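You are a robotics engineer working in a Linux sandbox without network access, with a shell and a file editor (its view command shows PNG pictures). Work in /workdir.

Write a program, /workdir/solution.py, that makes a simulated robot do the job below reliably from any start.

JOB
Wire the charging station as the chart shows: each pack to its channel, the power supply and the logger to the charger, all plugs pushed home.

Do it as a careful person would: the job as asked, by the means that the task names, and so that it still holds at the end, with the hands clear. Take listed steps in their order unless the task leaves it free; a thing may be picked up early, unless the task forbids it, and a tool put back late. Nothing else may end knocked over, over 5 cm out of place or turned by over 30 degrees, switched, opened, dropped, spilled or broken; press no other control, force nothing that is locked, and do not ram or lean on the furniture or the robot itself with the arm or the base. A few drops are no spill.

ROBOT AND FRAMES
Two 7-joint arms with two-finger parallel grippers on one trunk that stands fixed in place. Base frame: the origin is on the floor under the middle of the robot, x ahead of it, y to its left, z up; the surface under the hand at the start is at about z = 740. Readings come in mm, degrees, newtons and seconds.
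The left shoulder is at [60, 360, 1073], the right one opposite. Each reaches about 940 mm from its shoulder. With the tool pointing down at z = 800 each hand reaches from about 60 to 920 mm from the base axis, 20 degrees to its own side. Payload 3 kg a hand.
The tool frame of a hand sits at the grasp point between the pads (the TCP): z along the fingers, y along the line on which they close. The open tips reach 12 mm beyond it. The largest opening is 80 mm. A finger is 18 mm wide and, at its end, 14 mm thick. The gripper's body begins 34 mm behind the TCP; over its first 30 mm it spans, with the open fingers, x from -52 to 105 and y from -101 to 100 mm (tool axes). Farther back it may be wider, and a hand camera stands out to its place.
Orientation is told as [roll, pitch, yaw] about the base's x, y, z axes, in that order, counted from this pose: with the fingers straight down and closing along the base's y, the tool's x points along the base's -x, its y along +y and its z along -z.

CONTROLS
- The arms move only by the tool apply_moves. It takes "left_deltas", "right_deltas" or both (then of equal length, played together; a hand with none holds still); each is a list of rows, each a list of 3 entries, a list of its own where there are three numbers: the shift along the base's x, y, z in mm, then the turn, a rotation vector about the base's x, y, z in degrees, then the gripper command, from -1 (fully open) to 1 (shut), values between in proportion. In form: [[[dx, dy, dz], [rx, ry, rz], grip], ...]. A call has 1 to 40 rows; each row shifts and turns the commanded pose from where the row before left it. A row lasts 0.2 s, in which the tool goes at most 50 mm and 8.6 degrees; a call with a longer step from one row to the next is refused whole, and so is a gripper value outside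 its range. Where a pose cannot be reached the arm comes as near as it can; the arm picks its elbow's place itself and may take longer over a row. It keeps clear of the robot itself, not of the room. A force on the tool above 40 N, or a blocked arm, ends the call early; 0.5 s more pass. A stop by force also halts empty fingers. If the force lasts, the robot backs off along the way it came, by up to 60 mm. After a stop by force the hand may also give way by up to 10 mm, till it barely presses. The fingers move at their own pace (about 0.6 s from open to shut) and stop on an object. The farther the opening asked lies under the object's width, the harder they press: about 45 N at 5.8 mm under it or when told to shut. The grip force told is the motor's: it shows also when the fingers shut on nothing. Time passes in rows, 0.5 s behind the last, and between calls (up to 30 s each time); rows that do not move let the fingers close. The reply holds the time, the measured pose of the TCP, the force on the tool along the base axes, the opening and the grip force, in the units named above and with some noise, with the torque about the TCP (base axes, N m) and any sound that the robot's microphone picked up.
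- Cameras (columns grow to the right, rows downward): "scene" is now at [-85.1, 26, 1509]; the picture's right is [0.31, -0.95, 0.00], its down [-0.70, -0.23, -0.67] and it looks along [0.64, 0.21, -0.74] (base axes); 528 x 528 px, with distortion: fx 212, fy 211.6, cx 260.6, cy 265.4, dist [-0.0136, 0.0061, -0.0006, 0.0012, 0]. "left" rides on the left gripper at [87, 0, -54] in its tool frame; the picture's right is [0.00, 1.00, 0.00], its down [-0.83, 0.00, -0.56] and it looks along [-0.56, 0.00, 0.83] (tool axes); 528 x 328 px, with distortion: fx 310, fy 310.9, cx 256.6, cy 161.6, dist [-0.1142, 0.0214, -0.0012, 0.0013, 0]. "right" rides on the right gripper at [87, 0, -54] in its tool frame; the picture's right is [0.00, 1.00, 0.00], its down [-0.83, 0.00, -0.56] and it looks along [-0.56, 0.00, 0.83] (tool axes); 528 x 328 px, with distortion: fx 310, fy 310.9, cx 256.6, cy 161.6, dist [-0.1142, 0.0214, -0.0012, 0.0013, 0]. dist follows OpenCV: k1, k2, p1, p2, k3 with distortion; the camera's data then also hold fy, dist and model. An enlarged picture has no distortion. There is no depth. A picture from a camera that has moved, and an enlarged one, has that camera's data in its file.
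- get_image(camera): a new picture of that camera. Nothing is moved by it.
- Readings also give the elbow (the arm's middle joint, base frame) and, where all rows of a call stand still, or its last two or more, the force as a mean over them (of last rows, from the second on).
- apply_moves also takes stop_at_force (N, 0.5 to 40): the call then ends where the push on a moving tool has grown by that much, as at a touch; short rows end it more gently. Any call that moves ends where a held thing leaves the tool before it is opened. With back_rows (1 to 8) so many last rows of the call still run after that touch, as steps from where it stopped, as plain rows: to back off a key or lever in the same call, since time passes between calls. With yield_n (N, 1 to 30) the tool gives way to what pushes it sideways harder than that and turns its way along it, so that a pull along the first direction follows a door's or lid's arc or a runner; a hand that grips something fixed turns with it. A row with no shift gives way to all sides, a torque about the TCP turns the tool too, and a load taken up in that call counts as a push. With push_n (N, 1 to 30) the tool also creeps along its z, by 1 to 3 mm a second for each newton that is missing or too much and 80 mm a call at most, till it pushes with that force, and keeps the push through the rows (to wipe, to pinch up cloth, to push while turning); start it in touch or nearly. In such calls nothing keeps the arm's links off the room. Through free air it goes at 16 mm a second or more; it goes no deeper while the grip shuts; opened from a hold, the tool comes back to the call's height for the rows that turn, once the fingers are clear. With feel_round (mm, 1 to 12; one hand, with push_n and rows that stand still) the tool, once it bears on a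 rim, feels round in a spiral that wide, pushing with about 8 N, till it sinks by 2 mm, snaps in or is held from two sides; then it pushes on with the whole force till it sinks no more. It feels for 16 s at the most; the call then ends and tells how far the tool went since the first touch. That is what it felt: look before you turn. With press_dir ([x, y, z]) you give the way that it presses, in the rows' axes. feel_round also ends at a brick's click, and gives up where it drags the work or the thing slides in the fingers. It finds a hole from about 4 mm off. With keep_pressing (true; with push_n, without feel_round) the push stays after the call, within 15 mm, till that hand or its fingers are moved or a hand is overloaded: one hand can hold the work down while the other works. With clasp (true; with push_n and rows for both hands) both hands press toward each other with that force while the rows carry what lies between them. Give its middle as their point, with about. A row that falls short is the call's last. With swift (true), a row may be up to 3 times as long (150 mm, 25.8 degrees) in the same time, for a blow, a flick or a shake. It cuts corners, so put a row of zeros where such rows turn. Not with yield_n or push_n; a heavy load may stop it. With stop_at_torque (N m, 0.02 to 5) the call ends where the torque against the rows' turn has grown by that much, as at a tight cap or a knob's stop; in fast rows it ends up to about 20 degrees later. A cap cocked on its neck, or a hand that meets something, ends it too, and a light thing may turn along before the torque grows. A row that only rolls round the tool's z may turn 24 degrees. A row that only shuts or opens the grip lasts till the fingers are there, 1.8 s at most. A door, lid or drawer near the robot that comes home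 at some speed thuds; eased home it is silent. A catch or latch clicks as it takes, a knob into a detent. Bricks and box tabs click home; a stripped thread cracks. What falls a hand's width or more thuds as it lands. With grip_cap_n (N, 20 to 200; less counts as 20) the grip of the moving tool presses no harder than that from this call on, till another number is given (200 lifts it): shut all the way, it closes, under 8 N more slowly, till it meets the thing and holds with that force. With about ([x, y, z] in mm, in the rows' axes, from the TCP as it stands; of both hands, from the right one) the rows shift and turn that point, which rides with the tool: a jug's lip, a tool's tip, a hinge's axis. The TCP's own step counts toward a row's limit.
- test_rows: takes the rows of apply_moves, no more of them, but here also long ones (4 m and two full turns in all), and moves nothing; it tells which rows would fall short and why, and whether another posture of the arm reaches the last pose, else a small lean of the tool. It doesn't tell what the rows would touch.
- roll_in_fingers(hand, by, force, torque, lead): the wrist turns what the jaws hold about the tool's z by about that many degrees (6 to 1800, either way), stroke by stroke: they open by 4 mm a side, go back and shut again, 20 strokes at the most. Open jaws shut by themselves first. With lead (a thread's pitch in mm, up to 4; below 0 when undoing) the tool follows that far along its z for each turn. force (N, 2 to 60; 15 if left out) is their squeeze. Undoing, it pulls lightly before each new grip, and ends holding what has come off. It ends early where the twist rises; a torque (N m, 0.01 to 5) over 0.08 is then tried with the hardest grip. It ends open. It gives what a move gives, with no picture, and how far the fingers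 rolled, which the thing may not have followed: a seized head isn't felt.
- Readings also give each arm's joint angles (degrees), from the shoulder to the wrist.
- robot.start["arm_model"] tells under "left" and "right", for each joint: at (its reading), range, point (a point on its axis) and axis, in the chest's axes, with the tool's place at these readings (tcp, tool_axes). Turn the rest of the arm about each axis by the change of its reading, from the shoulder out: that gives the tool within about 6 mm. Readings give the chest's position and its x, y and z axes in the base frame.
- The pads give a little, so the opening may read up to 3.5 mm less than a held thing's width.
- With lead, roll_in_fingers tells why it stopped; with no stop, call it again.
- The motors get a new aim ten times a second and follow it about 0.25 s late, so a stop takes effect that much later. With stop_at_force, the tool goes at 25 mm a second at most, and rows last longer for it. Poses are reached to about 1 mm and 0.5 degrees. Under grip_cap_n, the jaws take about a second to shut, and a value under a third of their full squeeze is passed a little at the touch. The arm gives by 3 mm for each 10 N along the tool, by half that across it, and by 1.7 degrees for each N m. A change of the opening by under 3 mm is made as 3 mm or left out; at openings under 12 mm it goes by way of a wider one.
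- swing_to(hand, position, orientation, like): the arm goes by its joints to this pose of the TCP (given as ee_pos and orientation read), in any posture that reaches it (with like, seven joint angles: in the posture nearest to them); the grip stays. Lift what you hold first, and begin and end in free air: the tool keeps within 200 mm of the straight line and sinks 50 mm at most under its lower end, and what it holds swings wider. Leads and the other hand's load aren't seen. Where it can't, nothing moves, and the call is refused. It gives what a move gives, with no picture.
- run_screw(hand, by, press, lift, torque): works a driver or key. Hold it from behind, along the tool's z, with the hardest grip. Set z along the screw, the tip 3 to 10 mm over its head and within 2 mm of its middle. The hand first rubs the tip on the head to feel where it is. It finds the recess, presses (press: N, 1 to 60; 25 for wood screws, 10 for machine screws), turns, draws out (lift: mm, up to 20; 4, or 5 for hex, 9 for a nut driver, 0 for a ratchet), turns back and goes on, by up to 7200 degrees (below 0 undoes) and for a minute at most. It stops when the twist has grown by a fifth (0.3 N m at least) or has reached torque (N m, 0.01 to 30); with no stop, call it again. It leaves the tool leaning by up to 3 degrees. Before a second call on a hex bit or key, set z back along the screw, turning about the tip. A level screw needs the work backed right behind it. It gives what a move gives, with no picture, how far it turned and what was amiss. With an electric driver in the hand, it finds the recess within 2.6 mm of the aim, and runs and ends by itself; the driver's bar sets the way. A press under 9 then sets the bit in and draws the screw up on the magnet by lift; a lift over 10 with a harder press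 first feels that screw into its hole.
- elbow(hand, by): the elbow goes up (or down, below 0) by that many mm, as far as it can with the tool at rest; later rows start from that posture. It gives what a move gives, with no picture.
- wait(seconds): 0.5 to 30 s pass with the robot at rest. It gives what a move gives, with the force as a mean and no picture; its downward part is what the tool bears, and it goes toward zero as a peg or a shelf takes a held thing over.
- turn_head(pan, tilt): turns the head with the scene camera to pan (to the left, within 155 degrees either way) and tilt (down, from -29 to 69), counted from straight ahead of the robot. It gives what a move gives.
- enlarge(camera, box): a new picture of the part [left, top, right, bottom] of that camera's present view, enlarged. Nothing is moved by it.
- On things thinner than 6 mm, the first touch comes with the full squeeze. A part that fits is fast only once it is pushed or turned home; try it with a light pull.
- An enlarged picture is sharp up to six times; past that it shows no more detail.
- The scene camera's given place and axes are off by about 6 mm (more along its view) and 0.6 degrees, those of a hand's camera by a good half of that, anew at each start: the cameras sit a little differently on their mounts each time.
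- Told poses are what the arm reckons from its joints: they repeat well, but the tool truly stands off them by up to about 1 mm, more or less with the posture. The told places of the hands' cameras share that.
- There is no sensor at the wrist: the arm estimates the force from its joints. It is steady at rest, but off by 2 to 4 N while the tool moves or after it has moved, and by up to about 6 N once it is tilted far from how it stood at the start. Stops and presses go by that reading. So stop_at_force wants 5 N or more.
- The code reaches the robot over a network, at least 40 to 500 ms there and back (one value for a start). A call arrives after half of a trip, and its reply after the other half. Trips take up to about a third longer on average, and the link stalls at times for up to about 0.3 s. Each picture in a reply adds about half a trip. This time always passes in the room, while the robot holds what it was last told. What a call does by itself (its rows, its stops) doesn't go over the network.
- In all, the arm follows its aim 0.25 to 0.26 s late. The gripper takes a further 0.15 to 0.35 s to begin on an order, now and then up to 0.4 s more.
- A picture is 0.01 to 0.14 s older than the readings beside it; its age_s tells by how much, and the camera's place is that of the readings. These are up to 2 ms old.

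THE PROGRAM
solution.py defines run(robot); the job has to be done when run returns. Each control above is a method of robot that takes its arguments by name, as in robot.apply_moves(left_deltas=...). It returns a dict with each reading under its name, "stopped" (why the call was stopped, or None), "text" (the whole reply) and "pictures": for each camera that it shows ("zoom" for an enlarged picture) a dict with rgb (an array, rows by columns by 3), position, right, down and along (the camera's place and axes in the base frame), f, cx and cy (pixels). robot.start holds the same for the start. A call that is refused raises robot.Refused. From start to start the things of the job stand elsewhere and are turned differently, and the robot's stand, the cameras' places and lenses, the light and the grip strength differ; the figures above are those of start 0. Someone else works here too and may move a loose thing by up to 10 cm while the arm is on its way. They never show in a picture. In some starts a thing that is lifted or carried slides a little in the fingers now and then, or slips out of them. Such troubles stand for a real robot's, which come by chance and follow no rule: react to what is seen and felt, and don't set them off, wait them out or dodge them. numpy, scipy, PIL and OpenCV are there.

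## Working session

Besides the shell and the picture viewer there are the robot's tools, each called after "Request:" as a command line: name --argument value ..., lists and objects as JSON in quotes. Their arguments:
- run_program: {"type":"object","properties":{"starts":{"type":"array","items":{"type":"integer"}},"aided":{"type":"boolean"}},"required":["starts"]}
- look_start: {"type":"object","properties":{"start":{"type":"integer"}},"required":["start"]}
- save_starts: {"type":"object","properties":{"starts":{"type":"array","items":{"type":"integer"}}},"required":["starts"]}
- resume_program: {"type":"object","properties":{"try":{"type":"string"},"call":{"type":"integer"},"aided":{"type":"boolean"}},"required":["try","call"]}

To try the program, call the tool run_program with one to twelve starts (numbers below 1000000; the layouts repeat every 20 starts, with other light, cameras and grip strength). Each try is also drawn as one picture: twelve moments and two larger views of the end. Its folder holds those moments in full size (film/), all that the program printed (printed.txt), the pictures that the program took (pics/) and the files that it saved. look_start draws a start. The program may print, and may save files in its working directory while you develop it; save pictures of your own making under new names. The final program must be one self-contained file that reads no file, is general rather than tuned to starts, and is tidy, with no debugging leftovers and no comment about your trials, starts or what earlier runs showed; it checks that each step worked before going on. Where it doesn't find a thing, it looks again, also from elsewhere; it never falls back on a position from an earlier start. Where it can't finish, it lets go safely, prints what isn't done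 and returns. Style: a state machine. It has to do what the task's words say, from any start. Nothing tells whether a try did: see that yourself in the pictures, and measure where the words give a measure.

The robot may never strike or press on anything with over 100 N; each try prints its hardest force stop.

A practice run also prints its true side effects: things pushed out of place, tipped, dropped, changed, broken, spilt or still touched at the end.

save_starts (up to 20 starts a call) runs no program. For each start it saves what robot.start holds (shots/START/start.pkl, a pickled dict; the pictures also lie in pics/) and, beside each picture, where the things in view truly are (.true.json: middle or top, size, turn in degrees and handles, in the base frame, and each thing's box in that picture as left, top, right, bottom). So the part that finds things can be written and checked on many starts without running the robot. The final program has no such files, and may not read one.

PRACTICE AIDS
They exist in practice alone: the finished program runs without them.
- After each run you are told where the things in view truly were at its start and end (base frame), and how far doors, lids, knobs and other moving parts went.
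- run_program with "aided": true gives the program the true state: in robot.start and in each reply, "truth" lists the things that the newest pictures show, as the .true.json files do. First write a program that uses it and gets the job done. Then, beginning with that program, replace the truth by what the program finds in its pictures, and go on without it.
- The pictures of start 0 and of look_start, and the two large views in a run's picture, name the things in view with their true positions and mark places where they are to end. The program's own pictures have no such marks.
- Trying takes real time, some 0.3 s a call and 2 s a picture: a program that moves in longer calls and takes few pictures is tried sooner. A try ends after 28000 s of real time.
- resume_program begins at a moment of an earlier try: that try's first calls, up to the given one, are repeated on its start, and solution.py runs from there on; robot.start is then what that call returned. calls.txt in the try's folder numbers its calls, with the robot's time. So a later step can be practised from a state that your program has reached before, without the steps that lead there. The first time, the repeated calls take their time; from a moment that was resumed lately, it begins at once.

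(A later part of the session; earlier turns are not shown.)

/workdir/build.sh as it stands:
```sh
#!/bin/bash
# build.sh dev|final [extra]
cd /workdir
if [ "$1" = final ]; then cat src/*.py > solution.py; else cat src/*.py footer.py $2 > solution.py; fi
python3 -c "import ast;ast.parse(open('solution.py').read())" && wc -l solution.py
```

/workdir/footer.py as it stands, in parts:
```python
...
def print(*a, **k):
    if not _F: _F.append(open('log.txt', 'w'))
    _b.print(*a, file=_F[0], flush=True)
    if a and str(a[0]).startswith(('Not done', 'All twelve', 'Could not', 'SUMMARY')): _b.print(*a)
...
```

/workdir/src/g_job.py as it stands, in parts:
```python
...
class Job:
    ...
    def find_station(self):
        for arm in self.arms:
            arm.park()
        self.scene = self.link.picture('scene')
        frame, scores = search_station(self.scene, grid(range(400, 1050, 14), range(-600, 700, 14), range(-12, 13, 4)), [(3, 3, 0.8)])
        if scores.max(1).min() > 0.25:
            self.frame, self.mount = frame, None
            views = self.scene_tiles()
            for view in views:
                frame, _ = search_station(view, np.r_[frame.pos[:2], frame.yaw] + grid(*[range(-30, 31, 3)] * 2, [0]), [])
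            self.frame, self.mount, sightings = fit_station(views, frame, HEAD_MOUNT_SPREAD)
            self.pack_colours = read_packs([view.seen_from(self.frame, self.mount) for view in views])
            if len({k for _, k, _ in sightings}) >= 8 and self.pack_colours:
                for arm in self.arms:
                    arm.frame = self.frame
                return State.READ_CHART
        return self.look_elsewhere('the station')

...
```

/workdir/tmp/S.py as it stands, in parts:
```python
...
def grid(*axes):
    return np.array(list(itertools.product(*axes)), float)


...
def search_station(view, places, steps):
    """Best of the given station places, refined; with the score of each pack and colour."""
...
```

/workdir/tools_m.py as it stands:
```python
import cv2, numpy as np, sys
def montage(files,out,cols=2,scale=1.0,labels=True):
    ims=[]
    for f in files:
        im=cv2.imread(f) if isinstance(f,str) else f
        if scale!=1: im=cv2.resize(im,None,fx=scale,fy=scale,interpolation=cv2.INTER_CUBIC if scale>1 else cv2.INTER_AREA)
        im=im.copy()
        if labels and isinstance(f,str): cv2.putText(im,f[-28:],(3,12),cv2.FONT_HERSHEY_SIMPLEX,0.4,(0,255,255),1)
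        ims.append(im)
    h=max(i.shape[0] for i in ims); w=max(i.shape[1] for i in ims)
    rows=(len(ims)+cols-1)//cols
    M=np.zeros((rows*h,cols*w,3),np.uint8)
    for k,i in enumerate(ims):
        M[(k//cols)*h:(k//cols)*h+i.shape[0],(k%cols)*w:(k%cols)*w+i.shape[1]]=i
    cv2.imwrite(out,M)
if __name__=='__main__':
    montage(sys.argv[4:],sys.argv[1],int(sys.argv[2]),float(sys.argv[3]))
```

```bash
cd /workdir && cat src/e_plan.py
```

```text
# --------------------------------------------------------------------------
# Planning
# --------------------------------------------------------------------------
class Grasp:
    """A way to take a plug: the hand's pose on it, the opening, and where the hand is to take it."""

    def __init__(self, plug, way, cost, pose, opening, end=None):
        self.plug, self.way, self.pose, self.opening, self.end = plug, way, pose, opening, end
        self.arm = None
        self.hold = pose.inverse() @ plug.pose      # the plug in the hand's frame
        self.across = 0.0                           # how far the hand is set beside a cord
        self.entry = None                           # offset at which the shut fingers come down between raised cords
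        self.slide = None                           # the way to draw the plug out before lifting it
        self.crowded = False                        # raised cords may cling to the fingers
        self.misses = 0                             # pushes that did not bring the plug home
        self.cost = cost + sum(1 + 6 * self.likeness(old) for old in plug.tries if old.way is way)

    def follow(self, pose):
        """Carry the grasp over to where the plug turns out to be, without tilting the hand too far."""
        hand = pose @ self.plug.pose.inverse() @ self.pose
        pitch = np.clip(hand.pitch, min(self.pose.pitch, -21), 8)
        rise = max(tip_drop(pitch) + 1 - hand.pos[2], 0)
        self.pose, self.plug.pose = Pose(hand.pos + [0, 0, rise], turn(hand.yaw, pitch)), pose
        self.hold = Pose([0, 0, -rise], turn(0, hand.pitch - pitch)) @ self.hold

    def likeness(self, other):
        return np.exp(-(norm(self.pose.pos - other.pose.pos) / 14) ** 2 - ((self.opening - other.opening) / 6) ** 2
                      - (wrap(self.pose.yaw - other.pose.yaw) / 25) ** 2)


def tip_drop(tilt):
    """How far the lowest edge of the fingers lies under the grasp point."""
    return FINGER_TIP * np.cos(np.radians(tilt)) + 9 * np.sin(np.radians(abs(tilt)))


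def with_tips_at(pose, z):
    return pose.shifted([0, 0, z + tip_drop(pose.pitch) - pose.pos[2]])


ENTRIES = grid((0, -12, 12, -24, 24), range(-30, 31, 2), [0])


def find_entry(obstacles, pose, opening, raised):
    """Where shut fingers can come down between raised cords, to push them aside: (cost, offset)."""
    x, y, z, play = obstacles.cords_around(pose, raised)
    lean = (z - SWEEP_Z) * np.tan(np.radians(-pose.pitch))

    def gaps(offsets, half_width):
        ahead = x - offsets[:, :1]
        return np.maximum(np.maximum(ahead, -ahead - lean) - 9, abs(y - offsets[:, 1:2]) - half_width) - CORD_RADIUS

    pushed = gaps(ENTRIES[:1] * 0, opening / 2 + FINGER)[0] < 0
    gap = gaps(ENTRIES, FINGER).min(1, initial=99)
    bending = (0.6 * norm(ENTRIES) + opening / 2) / (play[pushed].min(initial=999) + 8)
    costs = (1.5 + 0.03 * norm(ENTRIES) + 0.04 * abs(ENTRIES[:, 0]) + 0.5 * np.maximum(6 - gap, 0) + 3 * bending
             + 3 * ramp(z[pushed].min(initial=99) - SWEEP_Z, 6, 0) + 99 * ((gap < -1) | (bending > 1)))
    low = with_tips_at(pose, SWEEP_Z)
    for n in np.argsort(costs)[:12]:
        offset = turn(pose.yaw) @ ENTRIES[n]
        if costs[n] < 99 and all(obstacles.clearance(low.shifted(share * offset), 0)[0] == 0 for share in (1, 0.5)):
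            return costs[n], offset
    return np.inf, None


def body_grasps(obstacles, plug, way):
    """Grasps on the plug's body with their costs.

    Fingertips may stand on cords, but none may come between them; cords above the plug can be pushed aside first.
    """
    width = PLUG_SIZE[plug.kind][3]
    if way is Way.PLUG_IN:
        options = grid((0, -8, 8, -16, 16, -24, 24), (TILT, 21, 10), (-8, -11), (6, 3, 10), (0, -2.5, 2.5))
    else:
        options = grid((0, -15, 15, -30, 30, 180, 165, 195), (5, TILT, 24), (-5, -11, 1, 7), (6, 3, 10), [0])
    x, y, z = plug.pose.inverse()(obstacles.cords[obstacles.own > 30]).T
    overhung = (((x > 0) & (x < 23) & (abs(y) < width / 2 + 4) & (z > 4)).any()
                or obstacles.loose[obstacles.cells(plug.pose(grid((5, 11, 17), (-6, 0, 6), [0])))].max() > PLUG_HEIGHT + 1)
    others = obstacles.own > 14
    raised = others & (obstacles.cords[:, 2] > SWEEP_Z + 0.5)
    vain_sweeps = sum(old.entry is not None and norm(old.pose.pos - plug.pose.pos) < 50 for old in plug.tries)
    grasps = []
    for (askew, tilt, along, slack, across), sweep in itertools.product(options, (False, True)):
        skew = np.radians(abs(wrap(2 * askew) / 2))
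        opening = round(width / np.cos(skew) + 18 * np.tan(skew) + 2 * (slack + abs(across)))
        pose = Pose([*plug.pose([along, across, 0])[:2], tip_drop(tilt) + 1.0], turn(wrap(plug.pose.yaw + askew), -tilt))
        y, z, play = obstacles.cords_beside(pose, others & ~(raised & sweep))
        beyond = abs(y) - opening / 2
        nearest_raised, nearest = beyond[z > 6].min(initial=99), beyond.min(initial=99)
        least_play = play[(z > 6) & (beyond < FINGER + 1)].min(initial=999)
        if nearest_raised < 2 or least_play < 25 or abs(pose.yaw) > 125:
            continue
        rise, graze = obstacles.clearance(pose, opening)
        rise = max(rise, 3.3 * (nearest < FINGER + 2))
        highest = 5.3 - 9 * np.sin(np.radians(tilt)) - 1 if plug.kind == 'black' else 4.2
        if rise > highest:
            continue
        entry_cost, entry = find_entry(obstacles, pose, opening, raised) if sweep else (0, None)
        cost = (2 * rise / highest + 0.25 * graze + np.interp(nearest_raised, (2, 7, 14, 22), (8, 4, 2.5, 0))
                + 4 * ramp(least_play, 70, 25) + ramp(nearest, 21, 16) + 14 * skew ** 2 + 0.2 * abs(slack - 6)
                + 0.15 * abs(across) + 0.08 * abs(tilt - options[0, 1]) + 0.12 * abs(along - options[0, 2])
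                + 2 * bool(plug.beneath) + entry_cost + 7 * sweep * min(vain_sweeps, 2))
        if cost < np.inf:
            grasp = Grasp(plug, way, cost, pose.shifted([0, 0, rise]), opening)
            square = Pose(plug.pose([along, 0, grasp.pose.pos[2] - PLUG_HEIGHT / 2]),
                          turn(plug.pose.yaw + 180 * round(askew / 180), -tilt))
            grasp.hold, grasp.entry = square.inverse() @ plug.pose, entry
            grasp.crowded = sweep or overhung or nearest_raised < 22
            if overhung and along < 0:
                grasp.slide = -32 * plug.pose.axes[:, 0]
            grasps.append(grasp)
    return grasps


def spot_costs(obstacles, plug, places):
    """How bad each place would be for this plug to lie in."""
    x, y = places[..., 0], places[..., 1]
    return (np.interp(obstacles.room[obstacles.cells(places)], (0, 12, 20, 34), (16, 12, 4, 0))
            + 0.15 * np.maximum(x + 75, 0) + 0.05 * np.maximum(-190 - x, 0) + 0.2 * np.maximum(abs(y) - 335, 0)
            + 0.006 * abs(y - SOCKET_Y[plug.goal]) + 0.01 * norm(places - plug.pose.pos)
            + 0.03 * np.maximum(norm(places - plug.mate.tail) - 220, 0))


def best_pull(obstacles, plug, i):
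    """The best way to draw a plug into the open by point i of its cord: (cost, shift of the hand)."""
    cord = plug.cord
    ahead = cord[i - 2] - cord[i + 2]
    heading = np.degrees(np.arctan2(ahead[1], ahead[0]))
    pulls = np.array([length * turn(direction)[:, 0] for length in (40, 60, 80, 105)
                      for direction in (heading + 180, heading + 155, heading + 205, 180, 150, 210, 115, 245)])
    chain = np.repeat(np.vstack([cord[i::-max(2, i // 8)], plug.pose.pos])[None], len(pulls), 0)
    links = norm(np.diff(chain[0], axis=0))
    raised = obstacles.cords[(obstacles.cords[:, 2] > 9) & (obstacles.play < 999), :2]
    gaps, shares = np.full(len(pulls), 99.0), np.linspace(0.125, 1, 8)
    for share in shares:
        chain[:, 0] = cord[i] + share * pulls
        for n, link in enumerate(links):
            toward = chain[:, n + 1] - chain[:, n]
            chain[:, n + 1] = chain[:, n] + toward * (link / norm(toward))[:, None]
        gaps = np.minimum(gaps, norm(chain[:, :1, :2] - raised).min(1, initial=99) + np.maximum(25 - share * norm(pulls), 0))
    nose, (x, y, _) = chain[:, -1] - chain[:, -2], chain[:, 0].T
    strain = norm(chain[:, 0] - plug.mate.tail) - (CORD_LENGTH - STRIDE * i - 30)
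    costs = (spot_costs(obstacles, plug, chain[:, -1]) + 2 * np.arctan2(nose[:, 1], nose[:, 0]) ** 2 + 7 * ramp(gaps, 14, 3)
             + 0.2 * np.maximum(TABLE_FRONT + 40 - x, 0) + 0.3 * np.maximum(x + 70, 0) + 0.2 * np.maximum(abs(y) - 350, 0)
             + np.maximum(strain, 0) * (0.1 if plug.mate.socket is None else 1))
    for end in obstacles.loops:
        hooked = norm((cord[i] + shares[:, None, None] * pulls)[..., None, :2] - end.cord[:, :2]).min((0, 2)) < 18
        spanned = norm(chain[:, 0] - end.tail) + norm(chain[:, 0] - end.mate.tail)
        costs += 0.3 * hooked * np.maximum(spanned - (CORD_LENGTH - 68), 0)
    return costs.min(), pulls[costs.argmin()]


def cord_grasps(obstacles, plug):
    """Grasps on the cord behind the plug, each with the pull that brings the plug into the open."""
    cord, grasps = plug.cord, []
    for i in range(2, min(len(cord) - 3, 62), 2):
        if cord[i, 2] > 9:
            continue
        ahead = cord[i - 2] - cord[i + 2]
        heading = np.degrees(np.arctan2(ahead[1], ahead[0]))
        pull_cost, pull = best_pull(obstacles, plug, i)
        for askew, tilt, (opening, across) in itertools.product(
                (0, -15, 15), (0, 12), ((13, 0), (12, -3), (12, 3), (26, -8), (26, 8))):
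            axes = turn(wrap(2 * (heading + askew)) / 2, -tilt)
            opening += round(0.3 * abs(askew))
            pose = Pose([*cord[i, :2], tip_drop(tilt) + 0.4] + across * axes[:, 1], axes)
            others = abs(obstacles.own - STRIDE * i) > 24
            y, z, play = obstacles.cords_beside(pose, others)
            beyond, low = abs(y) - opening / 2, z < SWEEP_Z + 0.5
            along = low & (beyond < -2.5)
            overlap = FINGER + CORD_RADIUS - beyond[low & ~along].min(initial=99)
            if overlap > 2.5 or (play[along] < 999).any():
                continue
            rise, graze = obstacles.clearance(pose, opening)
            cost = (7 + 0.6 * pull_cost + 0.25 * graze + np.interp(overlap, (-5, 0, 2.5), (0, 2, 6)) + 3 * along.any()
                    + 0.05 * abs(askew) + 0.05 * tilt + 0.3 * abs(across) + 0.012 * STRIDE * i + 99 * rise)
            entry = None
            if (beyond[~low] < FINGER + 4).any():
                entry_cost, entry = find_entry(obstacles, pose, opening, others & (obstacles.cords[:, 2] > SWEEP_Z + 0.5))
                cost += entry_cost + 3
            if cost < 40:
                end = Pose(pose.pos + pull, turn(pose.yaw - np.clip(pose.yaw / 2, -15, 15), -tilt))
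                grasps.append(Grasp(plug, Way.PULL, cost, pose, opening, end))
                grasps[-1].entry, grasps[-1].across = entry, across
    return grasps


def drags(obstacles, plug):
    """Ways to draw a plug into the open under the shut fingertips, where there is no room to take it."""
    raised = (obstacles.own > 14) & (obstacles.cords[:, 2] > SWEEP_Z + 0.5)
    grasps = []
    for yaw, across, direction, length in grid((0, -12, 12), (0, -7, 7), (180, 155, 205, 125, 235, 95, 265), (60, 36)):
        axes, way = turn(yaw, -TILT), turn(direction)[:, 0]
        pose = Pose(plug.pose([-4, 0, PLUG_HEIGHT / 2]) - 4 * way - axes @ [-9, across, -FINGER_TIP], axes)
        path = [pose.shifted(share * length * way + [0, 0, 1]) for share in np.linspace(0, 1, 4)]
        if any(obstacles.clearance(point, 0)[0] > 0 for point in path):
            continue
        beside = [obstacles.cords_beside(point, raised) for point in path]
        plays = [play[abs(y) < FINGER + 4].min(initial=np.inf) for y, _, play in beside]
        entry_cost, entry = find_entry(obstacles, pose, 0, raised) if plays[0] < np.inf else (0, None)
        cost = (12 + 0.5 * spot_costs(obstacles, plug, plug.pose.pos + 0.8 * length * way) + 0.05 * abs(yaw) + 0.2 * abs(across)
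                + entry_cost + sum(np.interp(plays, (25, 70, 999, 1000), (20, 2, 1, 0))) + 4 * bool(plug.beneath))
        if cost < np.inf:
            grasps.append(Grasp(plug, Way.DRAG, cost, pose, 0, path[-1]))
            grasps[-1].entry, grasps[-1].slide = entry, length * way
    return grasps


def choose_arm(grasps, arms, goal_of):
    """The cheapest of the grasps that an arm can reach, both on the table and at its goal."""
    best = None
    for grasp in sorted(grasps, key=lambda grasp: grasp.cost):
        if best and grasp.cost > best.cost:
            break
        poses = (grasp.pose, goal_of(grasp))
        margin, arm = max(((min(arm.reach(pose) for pose in poses), arm) for arm in arms), key=lambda pair: pair[0])
        grasp.cost += 0.04 * max(35 - margin, 0)
        if margin > 5 and (best is None or grasp.cost < best.cost):
            grasp.arm, best = arm, grasp
    return best


def find_spot(obstacles, plug, arm, arms):
    """The best place within this arm's reach to lay a plug down for the next grasp: (cost, place)."""
    spots = grid(range(-210, -59, 10), range(-340, 341, 10), [PLUG_HEIGHT / 2])
    costs = spot_costs(obstacles, plug, spots)
    for n in np.flatnonzero(costs < costs.min() + 10) if obstacles.lying else ():
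        cord = likely_cord(Pose(spots[n], np.eye(3)), plug.mate.pose)[:30]
        costs[n] += 10 * ramp(min(gap_to(cord, other) for other in obstacles.lying), 40, 15)
    upright = Pose([-8, 0, 9], turn(0, -TILT))
    inserter = max(arms, key=lambda other: other.reach(seated_pose(plug.goal) @ upright))
    n = next((n for n in np.argsort(costs) if min(a.reach(upright.shifted(spots[n])) for a in (arm, inserter)) > 30), 0)
    return costs[n], spots[n]


def plan_grasp(table, plugs, plug, arms):
    """The best way to bring this plug nearer to its socket, or None."""
    obstacles = Obstacles(table, plugs, plug)
    if not plug.seen:
        return choose_arm(cord_grasps(obstacles, plug), arms, lambda grasp: grasp.end)
    seat = seated_pose(plug.goal)
    plans = [choose_arm(body_grasps(obstacles, plug, Way.PLUG_IN), arms, lambda grasp: seat @ grasp.hold.inverse())]
    if plans[0] is None or plans[0].cost > 7:
        shifts = body_grasps(obstacles, plug, Way.SHIFT)
        for arm in arms:
            cost, spot = find_spot(obstacles, plug, arm, arms)
            options = [copy.copy(grasp) for grasp in shifts]
            for grasp in options:
                backward = grasp.hold.axes[0, 0] < 0
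                grasp.end = Pose(spot, turn(np.copysign(70, plug.pose.yaw) * backward)) @ grasp.hold.inverse()
                grasp.cost += 7 + 0.6 * cost + 4 * backward
            plans.append(choose_arm(options, [arm], lambda grasp: grasp.end))
        plans.append(choose_arm(cord_grasps(obstacles, plug) + drags(obstacles, plug), arms, lambda grasp: grasp.end))
    return min(filter(None, plans), key=lambda plan: plan.cost, default=None)


def likely_cord(first, second):
    """Roughly how the cord will come to lie between two plugs at these poses."""
    tails = np.array([pose([-25, 0, 0]) for pose in (first, second)]) * [1, 1, 0]
    span = tails[0] - tails[1]
    side = np.array([0, np.copysign(1, span[1]), 0])
    back = np.cross(span, [0, 0, 1]) * -side[1] / max(norm(span), 1) - [1, 0, 0]
    back /= norm(back)
    bend = tails.mean(0) + back * np.sqrt(max((0.46 * CORD_LENGTH) ** 2 - (norm(span) / 2) ** 2, 900))
    across = np.cross([0, 0, 1], back) * -side[1]
    s = np.linspace(0, 1, 30)[:, None]
    legs = [(1 - s) ** 3 * tail + 3 * s * (1 - s) ** 2 * (tail - 65 * pose.axes[:, 0])
            + 3 * s ** 2 * (1 - s) * (bend + 40 * sign * across) + s ** 3 * bend
            for tail, pose, sign in zip(tails, (first, second), (1, -1))]
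    for leg, pose in zip(legs, (first, second)):
        leg[:, 2] = hanging_height(pose, norm(leg - leg[0]))
    return np.vstack([legs[0], legs[1][::-1]])


def gap_to(cord, plug):
    """Distance from a plug's body to a cord, as seen from above."""
    return norm(cord[:, None, :2] - plug.pose(grid((-15, -5, 5), [0], [0]))[:, :2]).min()


def burial(cord, plug):
    """How much a raised cord along these points hinders the grasp of a plug.

    It is hard to push aside close to the sockets, and far from them, where it comes down to the table.
    """
    x = plug.pose.pos[0]
    gap = gap_to(cord, plug) - 16 * ramp(x, -60, -30)
    return np.interp(x, (-160, -120, -65, -35), (6.5, 3.5, 3.5, 8)) * np.interp(gap, (8, 20, 32, 48), (1, 0.7, 0.2, 0))


def side_of(plug):
    """1 for the left end of a lead, -1 for the right one: so plugged in, the cord has no loop."""
    if not plug.whole:
        return np.copysign(1, plug.mate.pose.inverse()(plug.pose.pos)[1] - plug.pose.inverse()(plug.mate.pose.pos)[1])
    steps = np.diff(np.vstack([plug.pose.pos, plug.cord[2:-2:2], plug.mate.pose.pos]), axis=0)
    return np.copysign(1, wrap(np.diff(np.degrees(np.arctan2(steps[:, 1], steps[:, 0])))).sum())


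def future_cord(lead, goals, moved):
    """The cord from a lead's first end to its second, once these plugs were plugged in."""
    if lead[0].whole and not moved:
        return lead[0].cord
    return likely_cord(*(seated_pose(goals[end]) if end in moved else end.pose for end in lead))


def swing(plug, goals):
    """How much a loose mate swings round and creeps forward when this plug goes to its socket."""
    ahead, aside, _ = abs(socket_place(goals[plug]) - plug.pose.pos)
    return ramp(aside, 70, 170) + 0.3 * ramp(ahead, 60, 130)


def parting(lead, other, goals):
    """How hard two leads would pull at each other if they were linked, from 0 to 1."""
    return ramp(abs(sum(SOCKET_Y[goals[a]] - SOCKET_Y[goals[b]] for a, b in zip(lead, other))) / 2, 150, 320)


def own_cost(order, goals):
    """Cost of plugging in the loose ends of one lead in this order."""
    if len(order) < 2:
        return 0
    first, second = order
    apart = (SOCKET_Y[goals[first]] - second.pose.pos[1]) * side_of(first)
    return (9 * ramp(apart, 25, -15) + 0.02 * max(apart - 200, 0) + 3 * swing(first, goals) * ramp(second.pose.pos[0], -130, -60)
            + burial(likely_cord(seated_pose(goals[first]), second.pose)[:20], second))


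def move_cost(plug, lead, goals, moved, cord):
    """What another lead adds to the cost of plugging in a plug, once these of its ends were moved and it lies along cord."""
    socket_y = SOCKET_Y[goals[plug]]
    loose = [end for end in lead if end.socket is None and end not in moved]
    if moved:
        crossed = plug.cord is not None and norm(cord[:, None, :2] - plug.cord[:, :2]).min() < 8
        hindrance = burial(cord, plug)
    else:
        crossed = max(plug.under[end] for end in lead)
        hindrance = max(7 * bool(plug.beneath & set(lead)), burial(cord, plug) * (0.3 if len(loose) == 2 else 1))
    hindrance += sum(5 * ramp(norm(end.pose.pos - plug.pose.pos), 38, 22) for end in loose)
    travel = 0.5 + 0.5 * ramp(abs(socket_y - plug.pose.pos[1]), 20, 200)
    first, last = sorted(((plug.pose.pos[1] + plug.mate.pose.pos[1]) / 2, (socket_y + SOCKET_Y[goals[plug.mate]]) / 2))
    ploughed = ramp(min(last, cord[:, 1].max()) - max(first, cord[:, 1].min()), -20, 60)
    return (hindrance + crossed * travel * (0.5 + 3.5 * len(loose) + 6 * parting((plug, plug.mate), lead, goals))
            + 1.2 * ploughed * len(loose) + 1.2 * (len(loose) == 1))


def pair_costs(pair, goals):
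    """A function that tells what two leads cost each other when their loose ends are plugged in in some order.

    A lead that is moved stays under the other as often as it was; any new crossing has it on top.
    What is left over in crossings of both kinds links the two leads.
    """
    @functools.lru_cache(None)
    def cord(k, moved):
        return future_cord(pair[k], goals, moved)

    @functools.lru_cache(None)
    def step(plug, k, moved):
        return move_cost(plug, pair[k], goals, moved, cord(k, moved))

    @functools.lru_cache(None)
    def crossing_sum(*moved):
        return crossings(cord(0, moved[0]), cord(1, moved[1])).sum()

    def cost(order):
        under = [pair[0][0].threading[pair[1][0]], -pair[1][0].threading[pair[0][0]]]
        moved, total = [frozenset(), frozenset()], 0
        for plug in order:
            other = int(plug in pair[0])
            total += step(plug, other, moved[other])
            if plug.mate.socket is None and not moved[1 - other]:
                total += 4 * swing(plug, goals) * sum(ramp(norm(end.pose.pos - plug.mate.pose.pos), 55, 28)
                                                      for end in set(pair[other]) - moved[other] if end.socket is None)
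            moved[1 - other] |= {plug}
            under[other] = crossing_sum(*moved) - under[1 - other]
        links = (abs(under[0]) + abs(under[1]) - abs(sum(under))) / 2
        return total + links * (7 + 25 * parting(*pair, goals))

    return cost


def share_sockets(leads, partner):
    """All ways to give the leads their sockets, the left end to the left one: (cost, goal of each plug)."""
    fresh = [(a, b) if side_of(a) > 0 else (b, a) for a, b in leads if a.socket is None and b.socket is None]
    settled = {}
    for end in itertools.chain(*leads):
        if end.socket is not None:
            settled.update({end: end.socket, end.mate: partner[end.socket]})
    free = [pair for pair in partner.items() if pair[0] < pair[1] and pair[0] not in settled.values()]
    for share in itertools.permutations(free, len(fresh)):
        if all(lead[0].kind == SOCKET_KIND[pair[0]] for lead, pair in zip(fresh, share)):
            goals = dict(zip(itertools.chain(*fresh), itertools.chain(*share)))
            cost = sum(0.6 * ((end.pose.pos[1] - SOCKET_Y[goal]) / 100) ** 2 for end, goal in goals.items())
            yield cost, {**settled, **goals}


def order_tables(leads, loose, goals):
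    """For each lead and each two leads: the numbers of their loose ends, and the cost of each order of these."""
    groups = [(lead, lambda order: own_cost(order, goals)) for lead in leads]
    groups += [(a + b, pair_costs((a, b), goals)) for a, b in itertools.combinations(leads, 2)]
    for plugs, cost in groups:
        ends = [end for end in plugs if end in loose]
        if ends:
            table = np.zeros((len(ends),) * len(ends))
            for order in itertools.permutations(range(len(ends))):
                table[order] = cost([ends[n] for n in order])
            yield [loose.index(end) for end in ends], table


def improve_order(tables, order):
    """Swap stretches of an order, all but its first plug, for as long as that helps: (cost, order)."""
    count = len(order)
    swaps = np.array([range(count)] + [np.r_[:i, j:k, i:j, k:count] for i, j, k in itertools.combinations(range(1, count + 1), 3)])
    while True:
        turns = np.argsort(order[swaps])
        costs = sum(table[tuple(np.argsort(turns[:, ends]).T)] for ends, table in tables)
        if costs.min() > costs[0] - 1e-6:
            return costs[0], order
        order = order[swaps[costs.argmin()]]


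def rank_plugs(leads, partner):
    """Search the orders of plugging in, for the one that tangles and buries least.

    Returns, for each loose plug, the cost of the whole job when it goes next, and the goals for that case.
    """
    loose = [end for lead in leads for end in lead if end.socket is None]
    options, best = {}, (np.inf, np.arange(len(loose)))
    shares = sorted(share_sockets(leads, partner), key=lambda share: share[0])
    for cost, goals in [share for share in shares if share[0] < shares[0][0] + 8]:
        tables = list(order_tables(leads, loose, goals))
        for attempt, first in itertools.product(range(3), range(len(loose))):
            rest = best[1] if attempt == 2 else np.random.default_rng(attempt).permutation(len(loose))
            total, order = improve_order(tables, np.r_[first, rest[rest != first]])
            best = min(best, (cost + total, order), key=lambda found: found[0])
            if cost + total < options.get(first, [np.inf])[0]:
                options[first] = cost + total, loose[first], goals
    return sorted(options.values(), key=lambda option: option[0])


def plan_next(table, plugs, partner, arms):
    """The grasp that serves the whole job best, or None."""
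    leads = [(a, b) for a, b in itertools.combinations(plugs, 2) if a.mate is b and a.pose and b.pose]
    least, best = np.inf, None
    for total, plug, goals in rank_plugs(leads, partner):
        plug.goal = goals[plug]
        total += 1.2 * len(plug.tries) + 6 * (not plug.seen) + 15 * plug.waiting
        if total < least and plug.cord is not None and len(plug.tries) < MOST_TRIES:
            grasp = plan_grasp(table, plugs, plug, arms)
            if grasp and total + 0.3 * grasp.cost < least:
                least, best = total + 0.3 * grasp.cost, grasp
    return best


def misplaced(plugs, partner):
    """The seated plugs that join, or are bound to join, sockets that do not belong together."""
    owner = {plug.socket: plug for plug in plugs if plug.socket is not None}
    return [plug for socket, plug in owner.items()
            if plug.mate.socket not in (None, partner[socket]) or owner.get(partner[socket], plug.mate) is not plug.mate]
```

```bash
cd /workdir && for d in runs/029_*; do echo "== $d"; grep -v "^The chart\|^All twelve" $d/printed.txt | head -12; done; grep -n -i "force" runs/029_start111/calls.txt | grep -v stop_at_force | head; python3 -m pyflakes --version
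```

```text
== runs/029_start104
== runs/029_start105
== runs/029_start108
== runs/029_start111
== runs/029_start112
== runs/029_start113
== runs/029_start114
== runs/029_start116
== runs/029_start118
== runs/029_start126
== runs/029_start129
== runs/029_start147
python3.13: No module named pyflakes
```

```bash
cd /workdir && cat footer.py show.py lg.py
```

```text
# ======================= development harness =======================
import pickle, time as _time
np.set_printoptions(precision=1, suppress=True, linewidth=200)
_LOG = []
import builtins as _b
_F = []
def print(*a, **k):
    if not _F: _F.append(open('log.txt', 'w'))
    _b.print(*a, file=_F[0], flush=True)
    if a and str(a[0]).startswith(('Not done', 'All twelve', 'Could not', 'SUMMARY')): _b.print(*a)
_N = [0]
class _Proxy:
    def __init__(s, robot): s._r = robot; s.start = robot.start; s.Refused = robot.Refused; s.n = 0; s.truth = []
    def __getattr__(s, name):
        def call(**kw):
            s.n += 1
            if s.n > 1300: raise RuntimeError('call limit')
            try: r = getattr(s._r, name)(**kw)
            except s._r.Refused as e:
                print('   REFUSED', e); raise
            if 'pictures' in r and r['pictures']: s.truth = r.get('truth', [])
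            if name == 'elbow':
                h = kw['hand']; print(f'   c{s.n} t{r["t"]} ELBOW', kw, r[h + '_elbow'], r[h + '_ee_pos'], 'J', r[h + '_joint angles'], r['stopped'], [x for x in r['text'].split('\n') if not x.startswith(('t:', 'left_', 'right_', 'chest', 'head'))])
            if name == 'apply_moves':
                h = 'left' if 'left_deltas' in kw else 'right'; arm = _JOB[0].arms[h == 'right']; p = arm.frame.inverse() @ Pose(r[h + '_ee_pos'], turn(*r[h + '_orientation'][::-1]))
                extra = [x for x in r['text'].split('\n') if not x.startswith(('t:', 'left_', 'right_', 'chest', 'head')) and 'joints allow' not in x]
                print(f'   c{s.n} t{r["t"]} {h[0]} n{len(kw[h + "_deltas"])}', p.pos, 'y%.0f p%.1f' % (p.yaw, p.pitch), 'w', r[h + '_width'], 'F', r[h + '_wrist_force'], 'J', ' '.join('%.0f' % j for j in r[h + '_joint angles']), {k: v for k, v in kw.items() if 'deltas' not in k and k != 'press_dir'} or '', (r['stopped'] or '')[:90], extra or '')
            return r
        return call
_JOB = [None]
_STATES = {}
def _pp(p): return p and (p.pos, p.axes)
def _save(name, im, q=88):
    cv2.imwrite(name + '.jpg', np.ascontiguousarray(np.clip(im, 0, 255).astype(np.uint8)[:, :, ::-1]), [cv2.IMWRITE_JPEG_QUALITY, q])
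def _im(x, gain=1): return np.ascontiguousarray(np.clip(x * gain, 0, 255).astype(np.uint8))
def _poly(im, uv, c, closed=False): cv2.polylines(im, [np.round(uv).astype(np.int32)], closed, c, 1)
def _hull(im, uv, c): cv2.polylines(im, [cv2.convexHull(np.round(uv).astype(np.int32))], True, c, 1)
def _name(p): n = _JOB[0].plugs.index(p); return f'{n // 2}{"ab"[n % 2]}'
def _tag(): return 'd%03d' % _JOB[0].link.robot.n
def _wrap_state(name):
    f = getattr(Job, name)
    def g(self):
        t = _time.process_time()
        print(f'{name.upper()} @c{self.link.robot.n}')
        try: return f(self)
        finally:
            if name == 'choose': _draw_choice(self)
            if name == 'calibrate': print('   frames', [(a.frame.pos, round(a.frame.yaw, 2), a.mount and a.mount.pos) for a in self.arms])
            if _time.process_time() - t > 6: print('   cpu %.1f' % (_time.process_time() - t))
    setattr(Job, name, g)
def _draw_choice(job):
    if job.table is None: return
    T = job.table; im = _im(T.rgb); g = job.grasp
    if g and g.way is Way.PRESS and g.plug.firm: return print(f'    -> - {g.plug.kind} SECURE goal {g.plug.goal} {g.arm.side} cost 0')
    _STATES[job.link.robot.n] = dict(plugs=[dict(kind=p.kind, pose=_pp(p.pose), seen=p.seen, socket=p.socket, goal=p.goal, whole=p.whole, handled=p.handled, mate=job.plugs.index(p.mate)) for p in job.plugs], frame=_pp(job.frame), mount=_pp(job.mount), arms=[(_pp(a.frame), _pp(a.mount)) for a in job.arms], cam=T.camera.pos)
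    cols = [(0, 0, 255), (0, 200, 255), (255, 0, 255), (0, 160, 0), (120, 60, 255), (0, 255, 0)]
    for n, lead in enumerate((a, b) for a, b in itertools.combinations(job.plugs, 2) if a.mate is b):
        for m, p in enumerate(lead):
            if p.seen:
                _hull(im, T.project(p.pose(plug_corners(p.kind))), cols[n])
                u = T.project(p.pose([30, 0, 0]) if p.socket is None else p.pose([-30, 12, -25])); cv2.putText(im, _name(p) + ('C' if bool(p.beneath) else ''), (int(u[0]) - 8, int(u[1])), 0, 0.4, cols[n], 1)
            if p.cord is not None and (m == 0 or not p.whole): _poly(im, T.project(p.cord), cols[n])
    g = job.grasp
    print('   ', ' '.join(f'{n // 2}{"ab"[n % 2]}:' + (f'S{p.socket}' + '?' * (not p.firm) if p.socket is not None else '(%.0f,%.0f,%.0f)' % (*p.pose.pos[:2], p.pose.yaw) if p.seen else 'UNSEEN') + '!' * (not p.whole) + 'C' * bool(p.beneath) + ('' if job.plugs[n ^ 1] is p.mate else '=' + _name(p.mate)) for n, p in enumerate(job.plugs)))
    if g and (g.way is Way.UNPLUG or not all(p.firm for p in job.plugs)):
        n = job.plugs.index(g.plug)
        print(f'    -> {n // 2}{"ab"[n % 2]} {g.plug.kind} {g.way.name} goal {g.plug.goal} {g.arm.side} cost %.1f' % g.cost, g.pose.pos, 'yaw %.0f tilt %.0f open %.0f' % (g.pose.yaw, -g.pose.pitch, g.opening), g.end.pos if g.end else '', 'SLIDE' * (g.slide is not None), 'ENTRY %s' % g.entry if g.entry is not None else '')
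        for s in (-1, 1): _hull(im, T.project(g.pose(grid((-9, 9), (s * g.opening / 2, s * (g.opening / 2 + 14)), [-12]))), (255, 255, 255))
        if g.entry is not None: _hull(im, T.project(g.pose.shifted(g.entry)(grid((-9, 9), (-14, 14), [-12]))), (255, 255, 0))
        if g.end: _poly(im, T.project([g.pose.pos * [1, 1, 0], g.end.pos * [1, 1, 0]]), (255, 255, 255))
    cv2.putText(im, _tag() + (' ' + g.way.name if g else ''), (5, 390), 0, 0.6, (255, 255, 0), 1)
    _save(_tag() + '_survey', im)
for _s in State:
    if _s is not State.DONE: _wrap_state(_s.name.lower())
_gauge = gauge_plug
def gauge_plug(view, kind, expected):
    p, q = _gauge(view, kind, expected)
    job = _JOB[0]; im = _im(view.rgb.astype(np.float32), 1.4)
    for c, w, m, a in plug_parts(kind, 0.5)[:2]: _hull(im, view.project(p(m)), (0, 255, 255))
    w = job.grasp.arm.told_pose @ p
    T = [t for t in job.link.robot.truth if 'plug' in t['name'] and norm(np.array(t['centre']) - w.pos) < 15]
    print('    gauge', kind, 'exp', expected.pos, '%.1f' % expected.pitch, 'got', p.pos, '%.1f' % p.pitch, 'q %.1f' % q, *(('err', w.pos - T[0]['centre'], 'pitch %.1f' % w.pitch, T[0].get('tilt')) if T else ()))
    _save(_tag() + '_gauge', im); return p, q
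_loc = locate_plug
def locate_plug(maps, kind, old, sight):
    p = _loc(maps, kind, old, sight); ims = []
    for m in maps:
        im = _im(m.rgb, 1.3); ims.append(im)
        _hull(im, m.project((p or old)(plug_corners(kind))), (0, 255, 255) if p else (255, 0, 255))
    _save(_tag() + '_near', np.hstack(ims))
    if p: print('    near', kind, p.pos, '%.0f' % p.yaw, 'shift', (p.pos - old.pos)[:2], '%.0f' % wrap(p.yaw - old.yaw), 'q 1', 'RAISED pitch %.0f z %.0f' % (p.pitch, p.pos[2]) if p.pos[2] != 6 else '')
    return p
_fs = fit_station
def fit_station(views, frame, spread, pads=(), **kw):
    r = _fs(views, frame, spread, pads, **kw)
    print('    fit_station from', frame.pos, 'to', r[0].pos, '%.2f' % r[0].yaw, 'mount', r[1].pos, Rotation.from_matrix(r[1].axes).as_rotvec(degrees=True) * 10, 'pads', len(pads), 'sightings', [k for _, k, _ in r[2]])
    return r
def run(robot):
    _JOB[0] = job = Job(_Proxy(robot))
    try:
        _EXTRA(job) if '_EXTRA' in globals() else job.run()
    finally:
        pickle.dump(_STATES, open('states.pkl', 'wb'))

_push = Job.push_home
def _push_home(self, seat):
    r = _push(self, seat); p = self.grasp.arm.pose
    print('    push', self.grasp.plug.kind, self.grasp.plug.goal, self.grasp.arm.side, 'OK' if r else 'FAILED', 'dev', p.pos - seat.pos)
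    return r
Job.push_home = _push_home
_rank = rank_plugs
def rank_plugs(leads, pairs):
    r = _rank(leads, pairs); P = _JOB[0].plugs
    print('    rank', ' '.join(f'{P.index(p) // 2}{"ab"[P.index(p) % 2]}>{g[p]}:%.1f' % t for t, p, g in r[:6]))
    return r
import sys,re,glob,os,cv2,numpy as np
from tools_m import montage
def brief(d):
    out=[];cur='';swapped=False
    for l in open(d+'/log.txt'):
        l=l.rstrip()
        m=re.match(r'CHOOSE @c(\d+)',l)
        if m:
            if cur: out.append(cur)
            cur='c'+m[1]; continue
        if l.startswith('    -> '):
            t=l.split(); cur+=' %s %s %s>%s %s %s'%(t[1],t[2][0],t[3],t[5],t[6][0],t[8])+(' SLIDE' if 'SLIDE' in l else '')+(' ENTRY' if 'ENTRY' in l else '')
        elif l.startswith('    push'): cur+=' |'+('ok' if ' OK' in l else 'MISS'+l[l.index('['):])
        elif 'RAISED' in l: cur+=' ('+l[l.index('pitch'):]+')'
        elif l.startswith('LAY_DOWN @') : cur+=' |laydown'
        elif re.match(r'[A-Z_]+: ',l): cur+=' |'+l
        elif l.startswith('   c') and 'pop' in l: cur+=' |POP@'+l.split()[0]
        elif l.startswith('   c') and 'thud' in l: cur+=' |THUD@'+l.split()[0]
        elif l.startswith('   c') and 'feel_round' in l: cur+=' |feel'
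        elif l.startswith('    0a:') and '=' in l and not swapped: swapped=True; cur+=' (REPAIRED)'
        elif 'UNSEEN' in l: cur+=' (unseen %s)'%','.join(re.findall(r'(\d[ab]):UNSEEN',l))
        elif l.startswith(('Not done','All twelve','Could')): cur+=' |'+l
    out.append(cur); return out
if __name__=='__main__':
    d=glob.glob('runs/'+sys.argv[1].replace('_','_start'))[0]
    if len(sys.argv)==2: print('\n'.join(l for l in brief(d) if 'SECURE' not in l or '|' in l))
    else:
        fs=[f'{d}/d{int(n):03d}_survey.jpg' if n.isdigit() else f'{d}/{n}' for n in sys.argv[2:]]
        montage(fs,'tmp/m.png',2,0.9 if len(fs)>2 else 1.0,False)
import sys,re,glob
d=glob.glob('runs/'+sys.argv[1].replace('_','_start'))[0]; a,b=int(sys.argv[2]),int(sys.argv[3]); n=0
for l in open(d+'/log.txt'):
    m=re.match(r'\s+c(\d+) t',l) or re.match(r'[A-Z_]+ @c(\d+)',l)
    if m: n=int(m[1])
    if a<=n<=b:
        l=l.rstrip()
        l=re.sub(r"stopped in row (\d+) \((left|right) hand\): the force on the tool changed[^\[]*",r'TOUCH@\1 ',l,count=1)
        l=re.sub(r"stopped in row (\d+) \((left|right) hand\): the force on the tool passed[^\[]*",r'LIMIT@\1 ',l,count=1)
        l=re.sub(r"""(, )?["']stop(ped in row|s so far).*""",']',l)
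        print(l.replace("'stop_at_force'",'f').replace('[]','')[:200])
```

```bash
cd /workdir && for s in 104 105 108 111 112 113 114 116 118 126 129 147; do echo "== $s"; python3 show.py 029_$s | grep -v "|ok$" ; done; grep -n "passed" runs/029_start111/log.txt | cut -c1-260
```

```text
== 104
c161 4a w PULL>8 l 10.1
c351 - b SECURE>0 l 0 |All twelve plugs are home.
== 105
c201 3b y PULL>9 l 8.4
c248 1b y PULL>10 r 11.9
c359 - b SECURE>0 l 0 |All twelve plugs are home.
== 108
c129 5b b PULL>3 l 9.0
c191 0a y PULL>7 l 8.6
c237 4b w PULL>11 r 8.5
c364 - b SECURE>0 l 0 |All twelve plugs are home.
== 111
c219 0a y PULL>5 l 8.4
c352 - b SECURE>0 l 0 |All twelve plugs are home.
== 112
c111 5b b PLUG_IN>0 l 3.1 SLIDE |feel |MISS[ -8.3   0.  -14. ] |feel |MISS[-7.6 -0.7 -1.3] |laydown
c174 4a w PULL>11 l 8.4
c219 5a b PULL>3 l 8.7
c383 - b SECURE>0 l 0 |All twelve plugs are home.
== 113
c163 (unseen 1a) 5b b PULL>3 l 10.9
c177 (unseen 1a) 5b b PULL>3 l 10.6
c191 (unseen 1b) 1a y PULL>7 r 8.8
c221 1b y PULL>9 l 7.5 |PINCH: the fingers did not get a clean hold of the yellow lead
c232 1b y PULL>9 l 8.7
c279 5b b PULL>3 l 13.2
c309 3a y PULL>10 r 23.9 ENTRY |APPROACH: the cord of the yellow plug is not where it was
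c316 3a y PULL>10 r 26.5 ENTRY
c432 - b SECURE>0 l 0 |All twelve plugs are home.
== 114
c199 0b y DRAG>2 l 15.2 SLIDE
c227 1a y PULL>7 l 8.1
c240 1a y PLUG_IN>7 l 0.3 |ok |POP@c253
c256 2b y PRESS>6 l 0.0 |PRESS: a yellow plug has come out
c282 2b y PLUG_IN>6 l 2.6 |laydown
c396 - b SECURE>0 l 0 |All twelve plugs are home.
== 116
c66 4a w PULL>8 l 8.6
c242 3b y PULL>10 r 9.5
c273 3b y PULL>10 r 9.9
c386 - b SECURE>0 l 0 |All twelve plugs are home.
== 118
c233 (unseen 5b) 5b b PULL>3 l 14.8 ENTRY |APPROACH: the cord of the black plug is not where it was
c239 5b b PULL>3 l 18.5 ENTRY |PINCH: the fingers did not get a clean hold of the black lead
c253 5b b PULL>3 l 19.3 ENTRY |APPROACH: the cord of the black plug is not where it was
c259 5b b PULL>3 l 22.3 ENTRY |APPROACH: the cord of the black plug is not where it was
c265 2b y UNPLUG>4 l 0.0 |POP@c270 |laydown
c278 5b b PULL>3 l 15.5
c414 - b SECURE>0 l 0 |All twelve plugs are home.
== 126
c185 0b y PULL>10 l 7.5
c251 4b w PULL>8 r 16.3
c265 4b w PULL>8 l 9.7
c381 - b SECURE>0 l 0 |All twelve plugs are home.
== 129
c114 5a b SHIFT>3 l 9.1 |laydown
c225 4b w PULL>11 l 8.8
c354 - b SECURE>0 l 0 |All twelve plugs are home.
== 147
c133 3b y PULL>9 r 9.7
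c216 0b y PLUG_IN>5 l 3.8 ENTRY |TAKE: something is in the way of the yellow plug
c267 0b y PULL>5 l 15.6 ENTRY |PINCH: the fingers did not get a clean hold of the yellow lead
c385 - b SECURE>0 l 0 |All twelve plugs are home.
320:   c238 t546.9 l n18 [-190.2  245.6   15.3] y-28 p-14.7 w 32.3 F [0.0, 1.1, 3.7] J -18 31 18 141 19 -4 -52 {'stop_at_force': 8} stopped in row 18 (left hand): the force on the tool passed its limit at 40 N (the reading ['stops so far: 1, the hardest at 40 
```

```bash
cd /workdir && cat src/*.py > tmp/final_check.py && python3 - <<'E'
import ast,re,collections
s=open('tmp/final_check.py').read()
t=ast.parse(s)
names=collections.Counter(re.findall(r'[A-Za-z_]\w*',s))
defs=set()
for n in ast.walk(t):
    if isinstance(n,(ast.FunctionDef,ast.ClassDef)): defs.add(n.name)
    elif isinstance(n,ast.Name) and isinstance(n.ctx,ast.Store): defs.add(n.id)
    elif isinstance(n,ast.Attribute) and isinstance(n.ctx,ast.Store): defs.add(n.attr)
    elif isinstance(n,ast.arg): defs.add(n.arg)
print('once:',sorted(d for d in defs if names[d]==1))
# per function unused locals
for f in ast.walk(t):
    if isinstance(f,ast.FunctionDef):
        st={n.id for n in ast.walk(f) if isinstance(n,ast.Name) and isinstance(n.ctx,ast.Store)}|{a.arg for a in f.args.args}
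        ld={n.id for n in ast.walk(f) if isinstance(n,ast.Name) and isinstance(n.ctx,ast.Load)}
        u=st-ld-{'_','self'}
        if u: print(f.name,u)
at_st={n.attr for n in ast.walk(t) if isinstance(n,ast.Attribute) and isinstance(n.ctx,ast.Store)}
at_ld={n.attr for n in ast.walk(t) if isinstance(n,ast.Attribute) and isinstance(n.ctx,ast.Load)}
print('attrs',at_st-at_ld)
print('long',[(i+1,len(l)) for i,l in enumerate(s.split('\n')) if len(l)>130])
E
```

```text
once: ['__call__', '__matmul__', 'approach', 'calibrate', 'drag', 'find_station', 'finish', 'gauge', 'lay_down', 'pinch', 'recover', 'release', 'unplug']
attrs set()
long [(1379, 131), (1627, 134)]
```

```bash
cd /workdir && python3 - <<'E'
import re
p='src/e_plan.py'; s=open(p).read()
old="    swaps = np.array([range(count)] + [np.r_[:i, j:k, i:j, k:count] for i, j, k in itertools.combinations(range(1, count + 1), 3)])\n"
new="    cuts = itertools.combinations(range(1, count + 1), 3)\n    swaps = np.array([range(count)] + [np.r_[:i, j:k, i:j, k:count] for i, j, k in cuts])\n"
assert old in s; open(p,'w').write(s.replace(old,new))
p='src/g_job.py'; s=open(p).read()
old="        frame, scores = search_station(self.scene, grid(range(400, 1050, 14), range(-600, 700, 14), range(-12, 13, 4)), [(3, 3, 0.8)])\n"
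new="        places = grid(range(400, 1050, 14), range(-600, 700, 14), range(-12, 13, 4))\n        frame, scores = search_station(self.scene, places, [(3, 3, 0.8)])\n"
assert old in s; open(p,'w').write(s.replace(old,new))
E
./build.sh dev
```

```text
2198 solution.py
```

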